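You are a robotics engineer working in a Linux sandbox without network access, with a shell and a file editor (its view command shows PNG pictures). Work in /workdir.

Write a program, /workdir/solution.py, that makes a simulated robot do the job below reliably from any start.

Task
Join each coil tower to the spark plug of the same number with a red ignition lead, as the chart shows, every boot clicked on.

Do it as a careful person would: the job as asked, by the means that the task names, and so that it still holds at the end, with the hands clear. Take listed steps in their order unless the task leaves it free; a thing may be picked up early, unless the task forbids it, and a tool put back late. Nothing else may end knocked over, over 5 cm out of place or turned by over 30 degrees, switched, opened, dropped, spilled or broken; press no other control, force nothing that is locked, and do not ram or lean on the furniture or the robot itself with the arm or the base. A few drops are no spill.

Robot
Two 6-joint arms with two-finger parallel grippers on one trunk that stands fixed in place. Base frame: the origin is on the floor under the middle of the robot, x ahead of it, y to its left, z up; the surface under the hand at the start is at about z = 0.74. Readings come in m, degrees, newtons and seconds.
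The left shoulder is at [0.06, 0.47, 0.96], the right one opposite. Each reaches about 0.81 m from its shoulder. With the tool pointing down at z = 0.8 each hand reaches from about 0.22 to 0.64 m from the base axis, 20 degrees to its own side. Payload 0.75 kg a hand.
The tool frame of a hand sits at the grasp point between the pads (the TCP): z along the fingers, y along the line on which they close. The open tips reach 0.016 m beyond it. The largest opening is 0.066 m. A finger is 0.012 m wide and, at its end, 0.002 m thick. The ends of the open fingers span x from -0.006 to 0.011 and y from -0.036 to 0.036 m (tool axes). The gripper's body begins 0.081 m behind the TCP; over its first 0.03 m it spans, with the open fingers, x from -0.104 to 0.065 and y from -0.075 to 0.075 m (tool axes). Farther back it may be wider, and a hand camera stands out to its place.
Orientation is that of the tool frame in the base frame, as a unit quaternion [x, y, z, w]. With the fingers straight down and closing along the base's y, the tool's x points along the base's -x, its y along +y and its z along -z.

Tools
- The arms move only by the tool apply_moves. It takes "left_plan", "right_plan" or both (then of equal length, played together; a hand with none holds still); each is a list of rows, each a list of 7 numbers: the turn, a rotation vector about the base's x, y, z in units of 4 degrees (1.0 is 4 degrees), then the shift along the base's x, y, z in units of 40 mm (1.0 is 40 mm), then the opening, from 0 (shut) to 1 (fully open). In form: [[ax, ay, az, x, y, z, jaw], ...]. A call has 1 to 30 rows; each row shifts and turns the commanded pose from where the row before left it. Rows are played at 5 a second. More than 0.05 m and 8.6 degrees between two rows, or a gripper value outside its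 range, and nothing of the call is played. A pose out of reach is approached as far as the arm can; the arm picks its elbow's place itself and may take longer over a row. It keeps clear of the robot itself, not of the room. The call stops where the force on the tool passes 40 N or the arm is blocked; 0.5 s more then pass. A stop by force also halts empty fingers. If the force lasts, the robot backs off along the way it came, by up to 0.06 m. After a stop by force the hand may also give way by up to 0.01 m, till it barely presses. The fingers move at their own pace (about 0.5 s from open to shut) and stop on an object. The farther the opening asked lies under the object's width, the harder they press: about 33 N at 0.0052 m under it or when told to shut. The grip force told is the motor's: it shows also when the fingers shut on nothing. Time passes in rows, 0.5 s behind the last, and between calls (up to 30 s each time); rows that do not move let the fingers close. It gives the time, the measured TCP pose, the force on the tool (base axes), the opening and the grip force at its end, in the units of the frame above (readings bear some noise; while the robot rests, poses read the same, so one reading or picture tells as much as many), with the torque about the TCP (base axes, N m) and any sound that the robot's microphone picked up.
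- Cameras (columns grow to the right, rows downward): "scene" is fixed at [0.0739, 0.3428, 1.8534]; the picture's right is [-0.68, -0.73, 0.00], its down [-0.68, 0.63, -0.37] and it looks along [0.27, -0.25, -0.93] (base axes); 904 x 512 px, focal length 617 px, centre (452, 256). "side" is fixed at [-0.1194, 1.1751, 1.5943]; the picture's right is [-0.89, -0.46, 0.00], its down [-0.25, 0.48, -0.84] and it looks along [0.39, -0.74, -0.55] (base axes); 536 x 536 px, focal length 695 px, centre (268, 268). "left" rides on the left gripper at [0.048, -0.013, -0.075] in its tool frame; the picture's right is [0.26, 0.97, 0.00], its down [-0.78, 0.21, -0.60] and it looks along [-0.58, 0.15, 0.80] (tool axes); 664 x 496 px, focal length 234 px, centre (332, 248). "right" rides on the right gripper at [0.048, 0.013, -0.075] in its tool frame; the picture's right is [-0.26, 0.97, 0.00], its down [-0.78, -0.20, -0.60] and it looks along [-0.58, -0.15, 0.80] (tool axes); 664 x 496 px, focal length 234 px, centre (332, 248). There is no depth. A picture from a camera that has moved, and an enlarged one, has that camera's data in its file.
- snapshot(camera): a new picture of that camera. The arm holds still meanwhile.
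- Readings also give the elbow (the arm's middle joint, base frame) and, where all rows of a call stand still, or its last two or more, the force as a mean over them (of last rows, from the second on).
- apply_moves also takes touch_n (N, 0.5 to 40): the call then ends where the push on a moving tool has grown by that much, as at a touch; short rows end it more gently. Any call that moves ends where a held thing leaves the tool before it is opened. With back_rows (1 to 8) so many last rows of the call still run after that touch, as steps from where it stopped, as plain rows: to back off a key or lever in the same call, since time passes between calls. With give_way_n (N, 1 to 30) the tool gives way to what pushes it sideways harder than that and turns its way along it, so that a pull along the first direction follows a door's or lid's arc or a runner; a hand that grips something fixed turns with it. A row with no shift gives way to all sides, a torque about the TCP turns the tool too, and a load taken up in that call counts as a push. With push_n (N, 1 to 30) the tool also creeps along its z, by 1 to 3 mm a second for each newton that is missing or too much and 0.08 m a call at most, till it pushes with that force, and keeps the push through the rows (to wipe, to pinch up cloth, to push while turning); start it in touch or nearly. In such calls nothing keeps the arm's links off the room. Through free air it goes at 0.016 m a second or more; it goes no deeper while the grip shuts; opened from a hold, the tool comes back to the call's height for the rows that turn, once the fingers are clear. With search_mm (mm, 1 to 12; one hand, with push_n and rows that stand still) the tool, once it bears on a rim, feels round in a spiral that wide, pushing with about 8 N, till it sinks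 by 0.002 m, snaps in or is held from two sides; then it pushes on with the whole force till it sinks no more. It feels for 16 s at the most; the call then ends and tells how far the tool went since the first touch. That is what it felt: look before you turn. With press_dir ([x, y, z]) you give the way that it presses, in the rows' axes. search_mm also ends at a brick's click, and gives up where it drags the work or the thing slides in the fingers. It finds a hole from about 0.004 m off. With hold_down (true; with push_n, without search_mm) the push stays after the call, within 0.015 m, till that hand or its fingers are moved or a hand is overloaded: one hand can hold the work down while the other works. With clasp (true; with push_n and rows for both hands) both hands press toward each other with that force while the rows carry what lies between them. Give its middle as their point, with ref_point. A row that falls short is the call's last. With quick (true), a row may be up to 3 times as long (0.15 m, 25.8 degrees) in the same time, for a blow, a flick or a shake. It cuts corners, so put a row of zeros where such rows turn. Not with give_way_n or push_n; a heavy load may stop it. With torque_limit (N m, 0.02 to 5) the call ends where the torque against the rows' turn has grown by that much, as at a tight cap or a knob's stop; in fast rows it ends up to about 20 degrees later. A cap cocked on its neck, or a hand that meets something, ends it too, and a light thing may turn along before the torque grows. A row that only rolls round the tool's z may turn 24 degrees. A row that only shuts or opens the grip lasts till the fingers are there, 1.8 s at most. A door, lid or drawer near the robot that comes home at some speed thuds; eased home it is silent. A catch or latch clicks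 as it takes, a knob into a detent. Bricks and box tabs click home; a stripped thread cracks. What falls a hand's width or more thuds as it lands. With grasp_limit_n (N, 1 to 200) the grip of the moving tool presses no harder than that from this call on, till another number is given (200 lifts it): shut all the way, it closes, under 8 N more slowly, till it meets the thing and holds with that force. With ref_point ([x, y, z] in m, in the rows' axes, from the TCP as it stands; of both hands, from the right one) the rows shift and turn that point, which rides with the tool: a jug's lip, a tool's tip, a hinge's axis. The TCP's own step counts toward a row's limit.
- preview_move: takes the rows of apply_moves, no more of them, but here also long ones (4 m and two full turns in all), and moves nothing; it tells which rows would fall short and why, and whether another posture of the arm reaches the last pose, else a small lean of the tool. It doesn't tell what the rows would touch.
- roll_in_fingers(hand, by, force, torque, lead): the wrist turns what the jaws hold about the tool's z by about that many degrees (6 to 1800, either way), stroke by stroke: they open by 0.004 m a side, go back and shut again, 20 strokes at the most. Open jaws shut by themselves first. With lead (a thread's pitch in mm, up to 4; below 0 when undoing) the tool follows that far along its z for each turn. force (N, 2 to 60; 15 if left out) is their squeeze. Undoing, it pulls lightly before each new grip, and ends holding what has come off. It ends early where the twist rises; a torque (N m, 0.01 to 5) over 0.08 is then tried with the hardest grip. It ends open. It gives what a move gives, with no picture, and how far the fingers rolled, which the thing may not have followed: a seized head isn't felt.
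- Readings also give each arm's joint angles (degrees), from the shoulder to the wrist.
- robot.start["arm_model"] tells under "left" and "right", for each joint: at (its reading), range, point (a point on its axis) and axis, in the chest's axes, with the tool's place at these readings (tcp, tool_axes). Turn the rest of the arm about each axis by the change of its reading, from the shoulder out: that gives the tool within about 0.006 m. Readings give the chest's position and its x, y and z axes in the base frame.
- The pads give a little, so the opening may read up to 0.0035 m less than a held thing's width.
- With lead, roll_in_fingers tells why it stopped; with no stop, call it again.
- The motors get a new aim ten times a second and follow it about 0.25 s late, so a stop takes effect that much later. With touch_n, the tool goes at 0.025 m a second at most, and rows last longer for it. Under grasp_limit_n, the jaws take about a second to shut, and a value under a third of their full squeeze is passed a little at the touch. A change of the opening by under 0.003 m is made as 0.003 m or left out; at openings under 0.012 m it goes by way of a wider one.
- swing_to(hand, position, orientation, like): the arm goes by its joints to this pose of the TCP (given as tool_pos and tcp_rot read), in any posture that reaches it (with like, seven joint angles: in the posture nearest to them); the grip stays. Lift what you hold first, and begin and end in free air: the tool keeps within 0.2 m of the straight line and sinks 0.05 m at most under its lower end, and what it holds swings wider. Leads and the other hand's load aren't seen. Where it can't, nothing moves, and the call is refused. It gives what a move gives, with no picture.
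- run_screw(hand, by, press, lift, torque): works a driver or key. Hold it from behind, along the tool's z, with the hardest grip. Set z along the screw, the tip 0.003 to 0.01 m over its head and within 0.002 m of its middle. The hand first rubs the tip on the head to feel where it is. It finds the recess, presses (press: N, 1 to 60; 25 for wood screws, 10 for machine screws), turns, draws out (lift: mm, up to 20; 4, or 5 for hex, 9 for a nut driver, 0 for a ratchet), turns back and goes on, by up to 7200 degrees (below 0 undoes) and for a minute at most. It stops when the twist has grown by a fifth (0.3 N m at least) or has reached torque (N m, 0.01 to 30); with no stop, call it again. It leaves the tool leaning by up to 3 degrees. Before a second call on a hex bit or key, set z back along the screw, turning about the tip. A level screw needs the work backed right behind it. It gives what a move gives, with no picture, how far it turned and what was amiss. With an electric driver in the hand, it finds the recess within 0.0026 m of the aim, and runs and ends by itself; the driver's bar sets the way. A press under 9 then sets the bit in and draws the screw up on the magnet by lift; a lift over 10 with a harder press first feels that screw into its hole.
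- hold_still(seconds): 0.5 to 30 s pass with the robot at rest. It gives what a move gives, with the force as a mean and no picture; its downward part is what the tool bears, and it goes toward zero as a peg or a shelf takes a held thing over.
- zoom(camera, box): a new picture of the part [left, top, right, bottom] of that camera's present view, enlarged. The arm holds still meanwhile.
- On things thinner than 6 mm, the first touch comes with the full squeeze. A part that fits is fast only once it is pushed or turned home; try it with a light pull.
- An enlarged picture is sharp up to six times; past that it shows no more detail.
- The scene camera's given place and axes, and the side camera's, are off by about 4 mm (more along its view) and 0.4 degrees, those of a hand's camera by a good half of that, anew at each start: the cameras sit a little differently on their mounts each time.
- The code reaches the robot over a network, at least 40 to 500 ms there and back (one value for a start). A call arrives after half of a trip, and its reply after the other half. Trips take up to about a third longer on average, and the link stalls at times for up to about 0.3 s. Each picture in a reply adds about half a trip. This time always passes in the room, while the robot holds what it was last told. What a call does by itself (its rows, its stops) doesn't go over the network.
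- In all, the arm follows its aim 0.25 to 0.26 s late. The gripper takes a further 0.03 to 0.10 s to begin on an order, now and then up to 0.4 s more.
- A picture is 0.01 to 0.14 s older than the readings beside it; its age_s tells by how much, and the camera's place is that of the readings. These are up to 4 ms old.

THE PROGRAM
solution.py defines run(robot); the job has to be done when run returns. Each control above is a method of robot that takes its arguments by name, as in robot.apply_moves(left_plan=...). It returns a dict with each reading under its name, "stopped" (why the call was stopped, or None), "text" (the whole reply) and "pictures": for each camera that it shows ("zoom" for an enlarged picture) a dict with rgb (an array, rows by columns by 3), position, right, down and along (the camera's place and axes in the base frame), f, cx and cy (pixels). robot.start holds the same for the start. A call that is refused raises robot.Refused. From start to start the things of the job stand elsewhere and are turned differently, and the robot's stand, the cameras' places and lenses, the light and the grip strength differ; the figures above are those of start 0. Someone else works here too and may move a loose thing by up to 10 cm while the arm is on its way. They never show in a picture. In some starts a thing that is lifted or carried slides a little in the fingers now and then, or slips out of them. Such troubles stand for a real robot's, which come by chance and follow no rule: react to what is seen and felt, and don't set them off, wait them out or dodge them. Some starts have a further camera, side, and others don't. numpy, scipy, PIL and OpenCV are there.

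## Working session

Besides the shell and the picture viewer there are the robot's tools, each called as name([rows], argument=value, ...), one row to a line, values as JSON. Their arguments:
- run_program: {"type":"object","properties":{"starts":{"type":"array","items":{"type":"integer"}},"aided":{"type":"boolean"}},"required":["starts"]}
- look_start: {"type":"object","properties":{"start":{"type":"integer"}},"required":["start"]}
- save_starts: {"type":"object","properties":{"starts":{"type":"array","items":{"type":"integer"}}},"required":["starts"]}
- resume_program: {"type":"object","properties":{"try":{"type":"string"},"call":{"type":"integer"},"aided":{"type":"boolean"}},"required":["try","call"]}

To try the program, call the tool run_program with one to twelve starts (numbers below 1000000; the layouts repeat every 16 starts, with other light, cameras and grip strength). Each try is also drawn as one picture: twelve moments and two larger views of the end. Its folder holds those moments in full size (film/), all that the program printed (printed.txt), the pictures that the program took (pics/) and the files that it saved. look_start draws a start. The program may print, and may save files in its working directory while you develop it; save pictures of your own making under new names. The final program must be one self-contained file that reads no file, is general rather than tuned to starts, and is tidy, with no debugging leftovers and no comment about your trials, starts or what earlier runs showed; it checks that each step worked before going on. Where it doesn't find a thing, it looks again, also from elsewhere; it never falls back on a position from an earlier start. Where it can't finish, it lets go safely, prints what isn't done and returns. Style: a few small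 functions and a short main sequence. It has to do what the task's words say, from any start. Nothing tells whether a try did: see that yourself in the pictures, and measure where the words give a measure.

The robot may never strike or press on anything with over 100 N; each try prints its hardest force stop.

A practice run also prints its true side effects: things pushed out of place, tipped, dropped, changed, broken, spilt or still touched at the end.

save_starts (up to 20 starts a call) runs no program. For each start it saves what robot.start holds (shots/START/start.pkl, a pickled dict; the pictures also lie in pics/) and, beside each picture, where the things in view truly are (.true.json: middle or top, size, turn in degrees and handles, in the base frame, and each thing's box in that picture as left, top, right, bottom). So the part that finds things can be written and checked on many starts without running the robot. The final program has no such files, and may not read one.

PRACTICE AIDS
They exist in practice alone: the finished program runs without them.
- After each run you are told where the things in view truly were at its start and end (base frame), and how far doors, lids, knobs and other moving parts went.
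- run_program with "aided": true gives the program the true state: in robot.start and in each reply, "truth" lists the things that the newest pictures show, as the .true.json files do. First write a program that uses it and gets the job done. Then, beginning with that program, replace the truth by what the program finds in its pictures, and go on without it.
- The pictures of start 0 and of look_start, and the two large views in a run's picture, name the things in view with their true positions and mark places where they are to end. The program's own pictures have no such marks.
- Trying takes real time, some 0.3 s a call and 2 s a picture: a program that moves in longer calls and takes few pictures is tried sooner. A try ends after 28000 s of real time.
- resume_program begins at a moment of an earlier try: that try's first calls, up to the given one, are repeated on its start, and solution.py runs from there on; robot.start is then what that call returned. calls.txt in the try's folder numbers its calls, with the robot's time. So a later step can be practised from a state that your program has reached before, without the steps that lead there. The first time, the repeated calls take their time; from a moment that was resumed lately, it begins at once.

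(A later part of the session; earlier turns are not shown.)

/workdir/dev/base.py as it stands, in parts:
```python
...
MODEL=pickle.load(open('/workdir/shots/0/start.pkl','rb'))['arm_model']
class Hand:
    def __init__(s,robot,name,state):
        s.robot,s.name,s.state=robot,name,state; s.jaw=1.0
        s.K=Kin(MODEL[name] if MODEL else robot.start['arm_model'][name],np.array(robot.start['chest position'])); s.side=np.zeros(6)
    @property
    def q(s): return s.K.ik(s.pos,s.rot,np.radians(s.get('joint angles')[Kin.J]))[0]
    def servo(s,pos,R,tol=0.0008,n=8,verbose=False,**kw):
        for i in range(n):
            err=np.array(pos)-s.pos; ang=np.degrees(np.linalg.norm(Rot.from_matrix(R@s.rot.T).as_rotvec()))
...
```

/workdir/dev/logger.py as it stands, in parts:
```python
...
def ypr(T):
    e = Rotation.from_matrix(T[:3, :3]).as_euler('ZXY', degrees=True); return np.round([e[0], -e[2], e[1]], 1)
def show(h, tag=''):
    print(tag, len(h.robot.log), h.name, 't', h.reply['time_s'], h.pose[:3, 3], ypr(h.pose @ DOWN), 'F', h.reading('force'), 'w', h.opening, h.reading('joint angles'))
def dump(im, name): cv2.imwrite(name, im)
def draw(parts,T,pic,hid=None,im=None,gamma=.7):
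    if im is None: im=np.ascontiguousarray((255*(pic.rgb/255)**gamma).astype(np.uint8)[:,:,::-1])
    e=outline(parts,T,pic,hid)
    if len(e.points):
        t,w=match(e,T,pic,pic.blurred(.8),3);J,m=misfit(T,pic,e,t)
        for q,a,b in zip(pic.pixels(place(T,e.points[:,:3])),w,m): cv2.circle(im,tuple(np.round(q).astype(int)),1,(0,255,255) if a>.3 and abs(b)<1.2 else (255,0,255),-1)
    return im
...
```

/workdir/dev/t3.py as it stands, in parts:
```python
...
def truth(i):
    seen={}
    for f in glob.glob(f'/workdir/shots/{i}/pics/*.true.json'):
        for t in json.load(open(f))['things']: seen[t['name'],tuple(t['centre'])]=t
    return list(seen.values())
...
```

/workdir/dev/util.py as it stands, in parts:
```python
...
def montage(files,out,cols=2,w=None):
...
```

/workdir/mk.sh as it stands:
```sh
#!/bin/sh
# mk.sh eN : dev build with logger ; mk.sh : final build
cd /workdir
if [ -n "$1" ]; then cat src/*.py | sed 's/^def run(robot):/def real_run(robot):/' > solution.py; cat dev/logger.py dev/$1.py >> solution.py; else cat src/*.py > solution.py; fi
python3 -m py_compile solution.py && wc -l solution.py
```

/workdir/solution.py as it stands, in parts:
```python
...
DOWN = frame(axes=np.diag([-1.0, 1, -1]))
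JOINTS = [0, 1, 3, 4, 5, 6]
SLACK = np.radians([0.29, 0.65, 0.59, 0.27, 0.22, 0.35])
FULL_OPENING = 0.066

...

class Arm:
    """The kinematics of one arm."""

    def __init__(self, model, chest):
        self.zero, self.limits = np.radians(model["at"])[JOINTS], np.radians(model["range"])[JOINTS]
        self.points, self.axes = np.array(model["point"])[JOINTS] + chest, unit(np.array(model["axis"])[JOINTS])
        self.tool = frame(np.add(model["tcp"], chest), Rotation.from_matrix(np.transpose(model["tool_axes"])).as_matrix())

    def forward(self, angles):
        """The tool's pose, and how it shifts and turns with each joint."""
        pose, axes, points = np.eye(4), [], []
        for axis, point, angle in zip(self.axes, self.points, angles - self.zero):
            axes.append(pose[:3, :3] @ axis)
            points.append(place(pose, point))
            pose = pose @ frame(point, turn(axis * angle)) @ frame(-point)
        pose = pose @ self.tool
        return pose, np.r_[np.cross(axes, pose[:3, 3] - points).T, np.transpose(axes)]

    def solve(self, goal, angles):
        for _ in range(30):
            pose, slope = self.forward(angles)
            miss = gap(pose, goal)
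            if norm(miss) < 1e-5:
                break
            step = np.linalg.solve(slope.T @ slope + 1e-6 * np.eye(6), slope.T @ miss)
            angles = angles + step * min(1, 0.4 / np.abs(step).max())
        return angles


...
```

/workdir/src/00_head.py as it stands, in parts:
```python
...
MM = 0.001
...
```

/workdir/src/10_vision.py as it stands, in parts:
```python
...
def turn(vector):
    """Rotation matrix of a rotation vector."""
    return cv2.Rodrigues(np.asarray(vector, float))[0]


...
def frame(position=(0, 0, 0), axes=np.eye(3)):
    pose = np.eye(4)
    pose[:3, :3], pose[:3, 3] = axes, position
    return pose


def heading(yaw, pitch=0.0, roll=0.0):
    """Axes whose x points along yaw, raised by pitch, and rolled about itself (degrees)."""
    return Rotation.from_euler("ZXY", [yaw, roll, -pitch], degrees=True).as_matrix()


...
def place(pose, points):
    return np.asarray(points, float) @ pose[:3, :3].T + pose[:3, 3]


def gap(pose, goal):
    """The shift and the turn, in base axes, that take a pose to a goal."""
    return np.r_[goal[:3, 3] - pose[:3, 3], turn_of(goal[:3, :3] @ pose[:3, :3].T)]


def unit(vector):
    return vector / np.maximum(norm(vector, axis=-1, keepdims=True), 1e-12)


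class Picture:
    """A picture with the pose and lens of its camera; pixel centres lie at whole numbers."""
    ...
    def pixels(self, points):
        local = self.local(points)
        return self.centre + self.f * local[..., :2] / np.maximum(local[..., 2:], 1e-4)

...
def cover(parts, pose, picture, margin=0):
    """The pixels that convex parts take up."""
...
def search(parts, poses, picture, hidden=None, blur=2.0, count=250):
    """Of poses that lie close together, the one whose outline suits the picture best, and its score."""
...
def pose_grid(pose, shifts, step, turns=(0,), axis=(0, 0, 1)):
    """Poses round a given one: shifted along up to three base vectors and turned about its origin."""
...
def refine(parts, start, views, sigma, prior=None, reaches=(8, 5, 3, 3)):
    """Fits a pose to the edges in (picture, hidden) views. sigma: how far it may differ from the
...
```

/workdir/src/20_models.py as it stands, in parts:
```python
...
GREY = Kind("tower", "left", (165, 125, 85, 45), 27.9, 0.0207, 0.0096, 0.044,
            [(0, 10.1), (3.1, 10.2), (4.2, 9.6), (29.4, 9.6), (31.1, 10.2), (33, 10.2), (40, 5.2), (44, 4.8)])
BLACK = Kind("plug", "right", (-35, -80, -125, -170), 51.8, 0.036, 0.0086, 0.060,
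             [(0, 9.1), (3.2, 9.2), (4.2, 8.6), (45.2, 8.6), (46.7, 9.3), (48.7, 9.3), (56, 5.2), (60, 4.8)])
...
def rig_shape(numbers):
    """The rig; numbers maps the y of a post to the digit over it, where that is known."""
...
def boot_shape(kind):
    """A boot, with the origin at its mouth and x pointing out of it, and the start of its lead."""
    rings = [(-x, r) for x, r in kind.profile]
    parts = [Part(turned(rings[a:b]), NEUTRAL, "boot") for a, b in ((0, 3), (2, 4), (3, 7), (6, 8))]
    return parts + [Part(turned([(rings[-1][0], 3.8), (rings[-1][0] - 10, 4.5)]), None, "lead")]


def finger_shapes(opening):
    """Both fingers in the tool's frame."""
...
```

```bash
cd /workdir; python3 - <<'EOF'
s=open('/workdir/src/30_hand.py').read()
a=s.index('class Arm:');b=s.index('class Hand:')
open('/workdir/dev/arm.py','w').write('JOINTS = [0, 1, 3, 4, 5, 6]\nSLACK = np.radians([0.29, 0.65, 0.59, 0.27, 0.22, 0.35])\n'+s[a:b])
EOF
cat > src/30_hand.py <<'EOF'


# ---------------------------------------------------------------- hands

DOWN = frame(axes=np.diag([-1.0, 1, -1]))
FULL_OPENING = 0.066


def tool_pose(position, yaw=0.0, pitch=0.0, roll=0.0):
    """The fingers point down, then forward by pitch, then to the left by roll."""
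    return frame(position, heading(yaw, pitch, roll)) @ DOWN


def enlarged(robot, camera, lens, point, zoom):
    half = lens.size / zoom / 2
    centre = np.clip(lens.pixels(point), half, lens.size - half)
    box = [int(value) for value in np.r_[centre - half, centre + half]]
    return Picture(robot.zoom(camera=camera, box=box)["pictures"]["zoom"])


class Hand:
    """One hand. Its poses are in terms of its readings, which lie a little off the truth."""

    def __init__(self, robot, name):
        self.robot, self.name, self.reply = robot, name, robot.start
        self.side = 1 if name == "left" else -1
        self.shoulder = np.array([0.06, 0.47 * self.side, 0.96])
        self.jaw = self.opening / FULL_OPENING
        self.lens = Picture(robot.start["pictures"][name])
        self.mount = self.find_mount()

    def reading(self, key):
        return np.array(self.reply[f"{self.name}_{key}"])

    @property
    def pose(self):
        return frame(self.reading("tool_pos"), Rotation.from_quat(self.reading("tcp_rot")).as_matrix())

    @property
    def opening(self):
        return float(self.reading("gripper_width"))

    def stretch(self, pose):
        """The distance from the shoulder to the wrist with the tool at a pose."""
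        return norm(place(pose, [0, 0, -0.2]) - self.shoulder)

    def find_mount(self):
        """The camera's true pose in the tool's frame, from where it sees the fingers."""
        fingers = finger_shapes(self.opening)
        tool, _ = search(fingers, pose_grid(self.pose, 6 * MM * np.eye(3), MM), self.lens, blur=3)
        fit = refine(fingers, tool, [(self.lens, None)], [3 * MM] * 3 + [0.4] * 3, self.pose, (5, 4, 3, 3))
        return inv(fit.pose) @ self.lens.pose

    def look(self, point, zoom):
        """An enlarged picture round a point, and the pixels in it that the fingers hide."""
        self.lens.pose = self.pose @ self.mount
        picture = enlarged(self.robot, self.name, self.lens, point, zoom)
        picture.pose = self.lens.pose
        return picture, cover(finger_shapes(self.opening), self.pose, picture, int(picture.f / 90))

    def play(self, steps, **options):
        """Plays steps of shift (m) and turn (radians); tells whether they ran to their end."""
        rows = [[*np.degrees(step[3:]) / 4, *step[:3] / 0.04, self.jaw] for step in steps]
        self.reply = self.robot.apply_moves(**{f"{self.name}_plan": np.array(rows).tolist()}, **options)
        return not self.reply["stopped"]

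    def move(self, goal, pace=0.03, **options):
        """Goes straight to a pose, pace metres a row."""
        way = gap(self.pose, goal)
        count = int(np.clip(np.ceil(max(norm(way[:3]) / pace, norm(way[3:]) / (4 * pace))), 1, 30))
        return self.play([way / count] * count, **options)

    def grip(self, opening, **options):
        self.jaw = min(1.0, opening / FULL_OPENING)
        self.play([np.zeros(6)], **options)

    def press(self, direction, force, seconds, **options):
        rows = [np.zeros(6)] * int(seconds * 5)
        return self.play(rows, push_n=force, press_dir=np.asarray(direction, float).tolist(), **options)
EOF
cat > dev/e6.py <<'EOF'
PAD = np.array([3, 0, 8]) * MM
def grasp_pose(spot, pitch, roll): return spot @ tool_pose((0, 0, 0), 0, pitch, roll) @ frame(-PAD)
def up(pose, dz): return frame([0, 0, dz]) @ pose
def rel(A, B):
    D = inv(A) @ B; return np.round(D[:3, 3] * 1000, 1), ypr(D)
N = [0]
def dbg(parts, pose, pic, hid, tag):
    N[0] += 1; dump(draw(parts, pose, pic, hid), f'd{N[0]:03d}_{tag}.png')
def boot_truth(r, near):
    t = min([t for t in r['truth'] if 'boot' in t['name']], key=lambda t: norm(np.array(t['centre'][:2]) - near))
    k = GREY if 'grey' in t['name'] else BLACK
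    return k, frame(t['centre'], heading((t['yaw'] + 180) % 180 - 90)) @ frame([k.length / 2, 0, 0])
def find_boot(h, kind, guess):
    pic, hid = h.look(place(guess, [-kind.length / 2, 0, 0]), 2.2)
    S = boot_shape(kind); ray = unit(guess[:3, 3] - pic.pose[:3, 3])
    G = np.concatenate([pose_grid(frame(ray * d) @ guess, [[.026, 0, 0], [0, .026, 0]], 2 * MM, range(-12, 13, 4)) for d in (-.012, 0, .012)])
    T, s = search(S, G, pic, hid, pic.f / 100, 120)
    fit = refine(S, T, [(pic, hid)], [.01, .01, .01, .01, 5, 6], None, (12, 8, 5, 3))
    print('boot', round(s, 2), round(fit.share, 2), rel(guess, fit.pose)); dbg(S, fit.pose, pic, hid, 'boot')
    return fit.pose
def pick(h, kind, guess, back, pitch=22, roll=0):
    spot = frame([-back, 0, 0])
    h.jaw = .036 / FULL_OPENING
    hover = up(grasp_pose(guess @ spot @ frame([-.015, 0, 0]), pitch, roll), .04)
    h.move(up(hover, .06)); h.move(hover, .015)
    boot = find_boot(h, kind, guess)
    G = grasp_pose(boot @ spot, pitch, roll)
    h.move(up(G, .022), .01); h.move(up(G, .008), .005); print('pre', rel(G, h.pose), h.reading('force'))
    h.press([0, 0, -1], 2, 1.6); print('down', rel(G, h.pose), h.reading('force'))
    h.grip(0); print('shut', rel(G, h.pose), h.reading('force'), h.opening)
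    held = inv(h.pose) @ boot
    h.move(up(h.pose, .06), .015); show(h, 'lifted')
    return inv(grasp_pose(spot, pitch, 0))
def inspect(h, kind, held):
    guess = h.pose @ held
    pic, hid = h.look(place(guess, [-kind.length / 2, 0, 0]), 2.5)
    S = boot_shape(kind); pad = place(h.pose, PAD)
    G = np.concatenate([pose_grid(frame(pad, turn(guess[:3, 1] * np.radians(a))) @ frame(-pad) @ guess, [guess[:3, 0] * .012, guess[:3, 2] * .005], MM) for a in range(-15, 16, 3)])
    T, s = search(S, G, pic, hid, pic.f / 130, 150)
    fit = refine(S, T, [(pic, hid)], [.004, .001, .003, .01, 4, 1.5], None, (8, 5, 3, 3))
    print('held', round(s, 2), round(fit.share, 2), rel(guess, fit.pose), np.sqrt(np.diag(fit.spread))[:3] * 1000); dbg(S, fit.pose, pic, hid, 'held')
    return inv(h.pose) @ fit.pose
def lean_for(h, post, kind, held):
    for lean in range(0, 36, 5):
        L = frame(axes=heading(0, 0, -h.side * lean))
        if h.stretch(post @ frame([kind.seat + .012, 0, 0]) @ L @ inv(held)) < .565: break
    return L
def experiment(robot):
    L, R = Hand(robot, 'left'), Hand(robot, 'right')
    scene = Picture(robot.start['pictures']['scene']); S = rig_shape({})
    T, s = search(S, pose_grid(frame([.5, 0, .79]), [[.1, 0, 0], [0, .15, 0]], .005, range(-16, 17, 2)), scene, None, 2.5, 150)
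    rig = refine(S, T, [(scene, None)], [.02, .02, .001, .2, .2, 5], reaches=(4, 3, 2, 2)).pose
    R.move(tool_pose([0.06, -0.2, 1.0], 0, 10))
    numbers = dict(zip(GREY.posts + BLACK.posts, (4, 1, 3, 2, 1, 2, 3, 4))); S = rig_shape(numbers)
    for h, kind, back, y, near in ((L, GREY, .02, 85, (.62, .372)), (R, BLACK, .03, -80, (.42, -.2))):
        post = frame([0, y * MM, 0]); held = inv(grasp_pose(frame([-back, 0, 0]), 22, 0))
        lean = lean_for(h, rig @ post, kind, held)
        goal = rig @ post @ frame([-.04, 0, 0]) @ lean @ inv(held)
        h.jaw = 1; h.move(up(goal, .1)); h.move(goal, .02); show(h, 'tour')
        pic, hid = h.look(place(rig @ post, [.02, 0, .01]), 2)
        G = pose_grid(rig @ post, .025 * pic.pose[:3, :2].T, 1.5 * MM, (-4, 0, 4), pic.pose[:3, 2]) @ inv(post)
        T, s = search(S, G, pic, hid, pic.f / 150)
        fit = refine(S, T, [(pic, hid)], [.02] * 3 + [5] * 3, None, (16, 12, 8, 5, 3)); seen = fit.pose
        print('rig', round(s, 2), round(fit.share, 2), rel(rig @ post, seen @ post)); dbg(S, seen, pic, hid, 'rig')
        h.move(up(h.pose, .1))
        k, guess = boot_truth(robot.start, near)
        held = pick(h, kind, guess, back)
        h.move(frame([rig[0, 3] - .1, h.pose[1, 3], .86], h.pose[:3, :3]), .02)
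        at = lambda x, dy=0: seen @ post @ frame([x, dy, 0]) @ lean @ inv(held)
        h.move(up(at(-.08), .04), .02); h.move(at(-.075), .01); show(h, 'stage')
        held = inspect(h, kind, held)
        for x, dy in ((-.045, -h.side * .008), (-.03, -h.side * .008), (-.02, 0)):
            h.move(at(x, dy), .008); print('at', rel(seen @ post, h.pose @ held))
            pic, hid = h.look(place(seen @ post, [0, 0, .005]), 2.5)
            hid2 = hid | cover(boot_shape(kind), h.pose @ held, pic, 6)
            fit = refine(S, seen, [(pic, hid2)], [.003] * 3 + [.3] * 3, None, (8, 5, 3, 3))
            bf = refine(boot_shape(kind), h.pose @ held, [(pic, hid)], [.001, .0005, .001, .01, 1, .5], None, (5, 3, 3))
            print('  rig again', round(fit.share, 2), rel(seen @ post, fit.pose @ post), 'boot', round(bf.share, 2), rel(h.pose @ held, bf.pose))
            N[0] += 1; dump(draw(boot_shape(kind), bf.pose, pic, hid, draw(S, fit.pose, pic, hid2)), f'd{N[0]:03d}_both.png')
        seen = fit.pose
        for x in (-.012, -.006, 0, .005, .010, .015):
            h.move(at(x), .004); print('at', x, rel(seen @ post, h.pose @ held), h.reading('force'))
        h.look(place(seen @ post, [0, 0, .005]), 2.5)
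        for i in range(8):
            ok = h.play([np.r_[.002, 0, 0, 0, 0, 0]] * 2); print('push', rel(seen @ post, h.pose @ held), h.reading('force'), h.opening, [l for l in h.reply['text'].split('\n') if 'sound' in l or 'click' in l], [k for k in h.reply if 'sound' in k])
            if not ok or h.reading('force')[0] < -28: break
        h.look(place(seen @ post, [0, 0, .005]), 2.5)
        h.move(frame([-.006, 0, 0]) @ h.pose, .004); print('eased', rel(seen @ post, h.pose @ held), h.reading('force'))
        h.grip(.028); h.move(h.pose @ frame([0, 0, -.04]), .01); h.grip(.06)
        h.look(place(seen @ post, [0, 0, .005]), 2.5)
        h.move(up(h.pose, .1)); h.move(tool_pose([0.06, 0.2 * h.side, 1.0], 0, 10))
        enlarged(robot, 'scene', scene, rig[:3, 3], 2)
EOF
./mk.sh e6
```

```text
505 solution.py
```

run_program(starts=[0], aided=true)

```text
start 0: the program ran to its end; ended at 104 s after 89 calls; force stops 0; side effects: none; picture: runs/009_start0/film.png
truly, at the start (base frame, m): red ignition lead middle [0.447, 0.582, 0.746]; grey coil boot middle [0.584, 0.53, 0.751], turned 82.0 degrees; black plug boot middle [0.591, 0.567, 0.75], turned 73.0 degrees; red ignition lead middle [0.476, 0.415, 0.744]; grey coil boot middle [0.62, 0.372, 0.75], turned -119.0 degrees; black plug boot middle [0.585, 0.318, 0.749], turned -119.0 degrees; red ignition lead middle [0.316, -0.101, 0.746]; grey coil boot middle [0.472, -0.12, 0.75], turned -109.0 degrees; black plug boot middle [0.423, -0.202, 0.75], turned -118.0 degrees; red ignition lead middle [0.422, -0.192, 0.744]; grey coil boot middle [0.572, -0.174, 0.75], turned -96.0 degrees; black plug boot middle [0.559, -0.237, 0.749], turned -94.0 degrees
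truly, at the end (base frame, m): red ignition lead middle [0.447, 0.582, 0.746]; grey coil boot middle [0.584, 0.53, 0.751], turned 82.0 degrees; black plug boot middle [0.591, 0.567, 0.75], turned 73.0 degrees; red ignition lead middle [0.357, 0.127, 0.749]; grey coil boot middle [0.498, 0.154, 0.783], turned -89.0 degrees; black plug boot middle [0.372, 0.264, 0.75], turned -2.0 degrees; red ignition lead middle [0.353, 0.009, 0.753]; grey coil boot middle [0.463, -0.07, 0.751], turned -138.0 degrees; black plug boot middle [0.492, -0.011, 0.787], turned -85.0 degrees; red ignition lead middle [0.422, -0.192, 0.744]; grey coil boot middle [0.572, -0.174, 0.751], turned -96.0 degrees; black plug boot middle [0.559, -0.237, 0.749], turned -94.0 degrees
-0. ]))
pre (array([-3.3,  0.1, -6.5]), array([-0.1,  0.2, -0. ])) [-3.3 -3.1  2.3]
down (array([-1.1,  0.2,  0.1]), array([ 0.1,  0.1, -0.2])) [-4.7 -3.9  5.9]
shut (array([-1.4,  2.2,  0.3]), array([ 0.1,  0.1, -0.5])) [-3.4 -2.7  3.7] 0.0112
lifted 55 right t 70.5 [ 0.4185 -0.2087  0.8047] [-32.8  17.9  -1.2] F [-0.4 -0.3 -3.2] w 0.0112 [ 43.9  30.1   0.  100.5 -23.6  49.   92. ]
stage 58 right t 75.8 [ 0.4036 -0.0104  0.8001] [-4.5 19.5 23. ] F [-2.  -2.8  0.9] w 0.0112 [ 55.3  39.5   0.   87.5 -14.4  24.4  75.4]
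held 0.52 0.17 (array([ 6.5,  0.3, -7.5]), array([ 0.3, -7.9,  0. ])) [1.856  0.4833 1.1167]
at (array([-44. ,   2. ,  -1.4]), array([-0.6, -0.3, 19.5]))
  rig again 0.65 (array([ 1.6, -2.4,  0. ]), array([-0.1,  0. ,  0.2])) boot 0.15 (array([-0.1, -0. , -0.1]), array([0.1, 0. , 0. ]))
at (array([-34.1,   9.8,  -1.2]), array([ 0.3, -0. , 20. ]))
  rig again 0.65 (array([ 1.3, -1.4,  0.4]), array([-0.1, -0. ,  0.2])) boot 0.16 (array([-0.2, -0. , -0.2]), array([ 0. ,  0.1, -0. ]))
at (array([-19.1,   3.6,   0.2]), array([ 0.4,  0.4, 20.4]))
  rig again 0.63 (array([1.6, 0.3, 1.2]), array([-0. ,  0. ,  0.4])) boot 0.14 (array([-0., -0., -0.]), array([ 0.,  0., -0.]))
at -0.012 (array([-12.2,  -0.6,  -1.6]), array([-0.5, -0.4, 19.7])) [-4.7 -5.   1.7]
at -0.006 (array([-7.1,  0.1,  0.5]), array([-0.1, -0.1, 19.9])) [-4.  -5.2  1.6]
at 0 (array([0.8, 0. , 1.2]), array([ 0.1,  0.2, 20.3])) [-4.4 -5.4  0.8]
at 0.005 (array([ 3.8,  2. , -0.5]), array([ 0.4,  0.1, 20.1])) [-5.2 -4.7  0.6]
at 0.01 (array([ 4.7,  3. , -1.5]), array([ 0.4, -0.3, 19.8])) [-7.  -4.3  1.2]
at 0.015 (array([ 9.8,  3.6, -3.4]), array([ 0.3, -0.1, 19.6])) [-6.1 -4.8  0.1]
push (array([13.5,  3.7, -3.3]), array([ 0.2, -0.1, 19.7])) [-9.3 -5.8  0.8] 0.0169 [] []
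push (array([15.7,  5.1, -4.6]), array([ 0.3, -0.2, 19.6])) [-8.9 -4.8  0.3] 0.0169 [] []
push (array([20.1,  5.9, -4.9]), array([ 0.4, -0.2, 19.6])) [-7.4 -4.7  0.1] 0.0169 [] []
push (array([20.9,  6.3, -5.1]), array([ 0. , -0.5, 19.4])) [-11.3  -6.2   1.5] 0.0169 [] []
push (array([21.6,  7.1, -6.2]), array([ 0.1, -0.9, 19.1])) [-16.6 -10.5   4. ] 0.0169 [] []
push (array([22.3,  8. , -7.2]), array([-0.1, -1.2, 18.9])) [-19.5 -14.7   6.8] 0.0169 [] []
push (array([22.8,  8.4, -8.4]), array([-0.3, -1.7, 18.6])) [-26.  -20.4  11.4] 0.0169 [] []
push (array([24.6,  9.2, -9.8]), array([-0.2, -2.1, 18.5])) [-26.3 -18.5  11. ] 0.0172 [] []
eased (array([ 25.6,   9.4, -10.4]), array([-0.1, -1.7, 18.7])) [-13.7  -6.1   9.3]
```

```bash
cd /workdir; sed -e 's/array//g' runs/009_start0/printed.txt | head -42; ls runs/009_start0 runs/009_start0/pics | tr '\n' ' '; python3 -c "
import sys,glob; sys.path.insert(0,'dev')
import util
f=sorted(glob.glob('runs/009_start0/d*.png'))
z=sorted(glob.glob('runs/009_start0/pics/*zoom.png'))
util.montage(f[:6]+z[6:9],'pics/a.png',3,600)
util.montage(f[6:]+z[16:19],'pics/b.png',3,600)
"
```

```text
tour 3 left t 7.5 [0.4462 0.1605 0.8004] [-0.2 22.1  0. ] F [ 1.6 -1.3  1.7] w 0.066 [ 44.8  32.5   0.   98.3 -26.6  36.2  64.4]
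rig 0.67 0.8 (([ 5.2, -6.8,  1. ]), ([-3.4,  0.5,  2.8]))
boot 0.86 0.91 (([-1.2, -3. , -1.5]), ([-3.3, -1.2,  0. ]))
pre (([-2.4,  0.8, -7.2]), ([ 0.2, -0.2, -0.1])) [-6.1  0.8  3.2]
down (([-0.9,  1. ,  0.3]), ([ 0.3,  0.1, -0.1])) [-8.7  2.1  6.3]
shut (([-1.2,  2.1,  0.5]), ([ 0.5,  0.2, -0.2])) [-6.2  2.   4. ] 0.0187
lifted 13 left t 20.7 [0.6171 0.3707 0.799 ] [-32.9  19.3  -0.3] F [-1.   0.  -3.2] w 0.0187 [  7.1  42.8   0.   77.6  12.5  42.9 -33.8]
stage 16 left t 27.9 [0.4116 0.1551 0.7993] [-3.8 22.7  3.1] F [-3.   3.1  1.8] w 0.0187 [ 49.4  30.3   0.  103.  -31.2  36.6  68.6]
held 0.77 0.81 (([0.1, 0.3, 0.8]), ([ 0.5,  0.4, -0. ])) [0.4145 0.1184 0.2171]
at (([-43.7,  -8.3,  -1.2]), ([ 0.2, -0.1, -0.4]))
  rig again 0.79 (([ 0.9, -0.2,  0.4]), ([ 0.1, -0. , -0.1])) boot 0.87 (([-0., -0.,  0.]), ([ 0. ,  0.1, -0. ]))
at (([-32.1,  -8.9,   0.1]), ([-0.1,  0. ,  0.2]))
  rig again 0.76 (([1.2, 0.6, 0.2]), ([ 0.1,  0. , -0.1])) boot 0.83 (([0., 0., 0.]), ([ 0.,  0., -0.]))
at (([-19. ,   1.8,  -0.6]), ([ 0.3, -0.5,  0. ]))
  rig again 0.78 (([-0.1,  1.5, -0.2]), ([ 0.1, -0. , -0.1])) boot 0.88 (([0., 0., 0.]), ([ 0.,  0., -0.]))
at -0.012 (([-12.3,  -0.9,  -0.6]), ([-0.2,  0.2, -0.2])) [-4.5  4.1  1.1]
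at -0.006 (([-6.1, -0.9, -1.1]), ([ 0.1,  0. , -0.1])) [-5.1  4.9  1.5]
at 0 (([-0.8,  0.8,  0.4]), ([ 0.1, -0.1, -0.1])) [-4.7  4.8  1. ]
at 0.005 (([4.6, 0.1, 0.7]), ([-0. ,  0.1,  0.2])) [-5.9  4.2  1. ]
at 0.01 (([ 6.9, -0.8, -0.7]), ([ 0.2, -0.3,  0.5])) [-10.8   7.1   4.4]
at 0.015 (([ 9. , -1. , -4.3]), ([ 0.1, -1. ,  0.4])) [-16.8   9.9   5.6]
push (([11.5, -0.5, -7.8]), ([ 0. , -1.3,  0.6])) [-17.7  10.3   4.1] 0.0187 [] []
push (([14.5,  0.4, -8.4]), ([ 0.2, -1.5,  0.7])) [-18.   10.8   5.1] 0.0187 [] []
push (([14.9,  0.5, -9.1]), ([ 0.1, -1.9,  1. ])) [-25.6  14.5   7.8] 0.0187 [] []
push (([ 17.4,   0.4, -10.3]), ([ 0.2, -2.4,  1.2])) [-28.3  17.5  10.7] 0.019 [] []
eased (([ 17.7,   0.6, -10.5]), ([ 0.3, -2.1,  1.1])) [-12.2   5.4  11. ]
tour 45 right t 57.4 [ 0.4373 -0.0011  0.804 ] [ 0.6 22.4 20.9] F [1.  0.7 2.3] w 0.066 [ 53.1  43.4   0.   78.9 -12.2  28.5  65.9]
rig 0.38 0.7 (([  4.4, -16.5,  -3.4]), ([-4.6, -2.4,  2.2]))
boot 0.91 0.85 (([-0.9, -6.8, -3.1]), ([-4.9, -3.9, -0. ]))
pre (([-3.3,  0.1, -6.5]), ([-0.1,  0.2, -0. ])) [-3.3 -3.1  2.3]
down (([-1.1,  0.2,  0.1]), ([ 0.1,  0.1, -0.2])) [-4.7 -3.9  5.9]
shut (([-1.4,  2.2,  0.3]), ([ 0.1,  0.1, -0.5])) [-3.4 -2.7  3.7] 0.0112
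lifted 55 right t 70.5 [ 0.4185 -0.2087  0.8047] [-32.8  17.9  -1.2] F [-0.4 -0.3 -3.2] w 0.0112 [ 43.9  30.1   0.  100.5 -23.6  49.   92. ]
stage 58 right t 75.8 [ 0.4036 -0.0104  0.8001] [-4.5 19.5 23. ] F [-2.  -2.8  0.9] w 0.0112 [ 55.3  39.5   0.   87.5 -14.4  24.4  75.4]
held 0.52 0.17 (([ 6.5,  0.3, -7.5]), ([ 0.3, -7.9,  0. ])) [1.856  0.4833 1.1167]
at (([-44. ,   2. ,  -1.4]), ([-0.6, -0.3, 19.5]))
  rig again 0.65 (([ 1.6, -2.4,  0. ]), ([-0.1,  0. ,  0.2])) boot 0.15 (([-0.1, -0. , -0.1]), ([0.1, 0. , 0. ]))
at (([-34.1,   9.8,  -1.2]), ([ 0.3, -0. , 20. ]))
  rig again 0.65 (([ 1.3, -1.4,  0.4]), ([-0.1, -0. ,  0.2])) boot 0.16 (([-0.2, -0. , -0.2]), ([ 0. ,  0.1, -0. ]))
at (([-19.1,   3.6,   0.2]), ([ 0.4,  0.4, 20.4]))
  rig again 0.63 (([1.6, 0.3, 1.2]), ([-0. ,  0. ,  0.4])) boot 0.14 (([-0., -0., -0.]), ([ 0.,  0., -0.]))
at -0.012 (([-12.2,  -0.6,  -1.6]), ([-0.5, -0.4, 19.7])) [-4.7 -5.   1.7]
runs/009_start0: calls.txt d001_rig.png d002_boot.png d003_held.png d004_both.png d005_both.png d006_both.png d007_rig.png d008_boot.png d009_held.png d010_both.png d011_both.png d012_both.png film film.png log.pkl pics printed.txt solution.py  runs/009_start0/pics: 000_left.json 000_left.png 000_right.json 000_right.png 000_scene.json 000_scene.png 000_side.json 000_side.png 005_zoom.json 005_zoom.png 010_zoom.json 010_zoom.png 021_zoom.json 021_zoom.png 024_zoom.json 024_zoom.png 026_zoom.json 026_zoom.png 028_zoom.json 028_zoom.png 036_zoom.json 036_zoom.png 042_zoom.json 042_zoom.png 048_zoom.json 048_zoom.png 052_zoom.json 052_zoom.png 056_zoom.json 056_zoom.png 061_zoom.json 061_zoom.png 072_zoom.json 072_zoom.png 074_zoom.json 074_zoom.png 076_zoom.json 076_zoom.png 079_zoom.json 079_zoom.png 087_zoom.json 087_zoom.png 097_zoom.json 097_zoom.png 103_zoom.json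 103_zoom.png 107_zoom.json 107_zoom.png 
```

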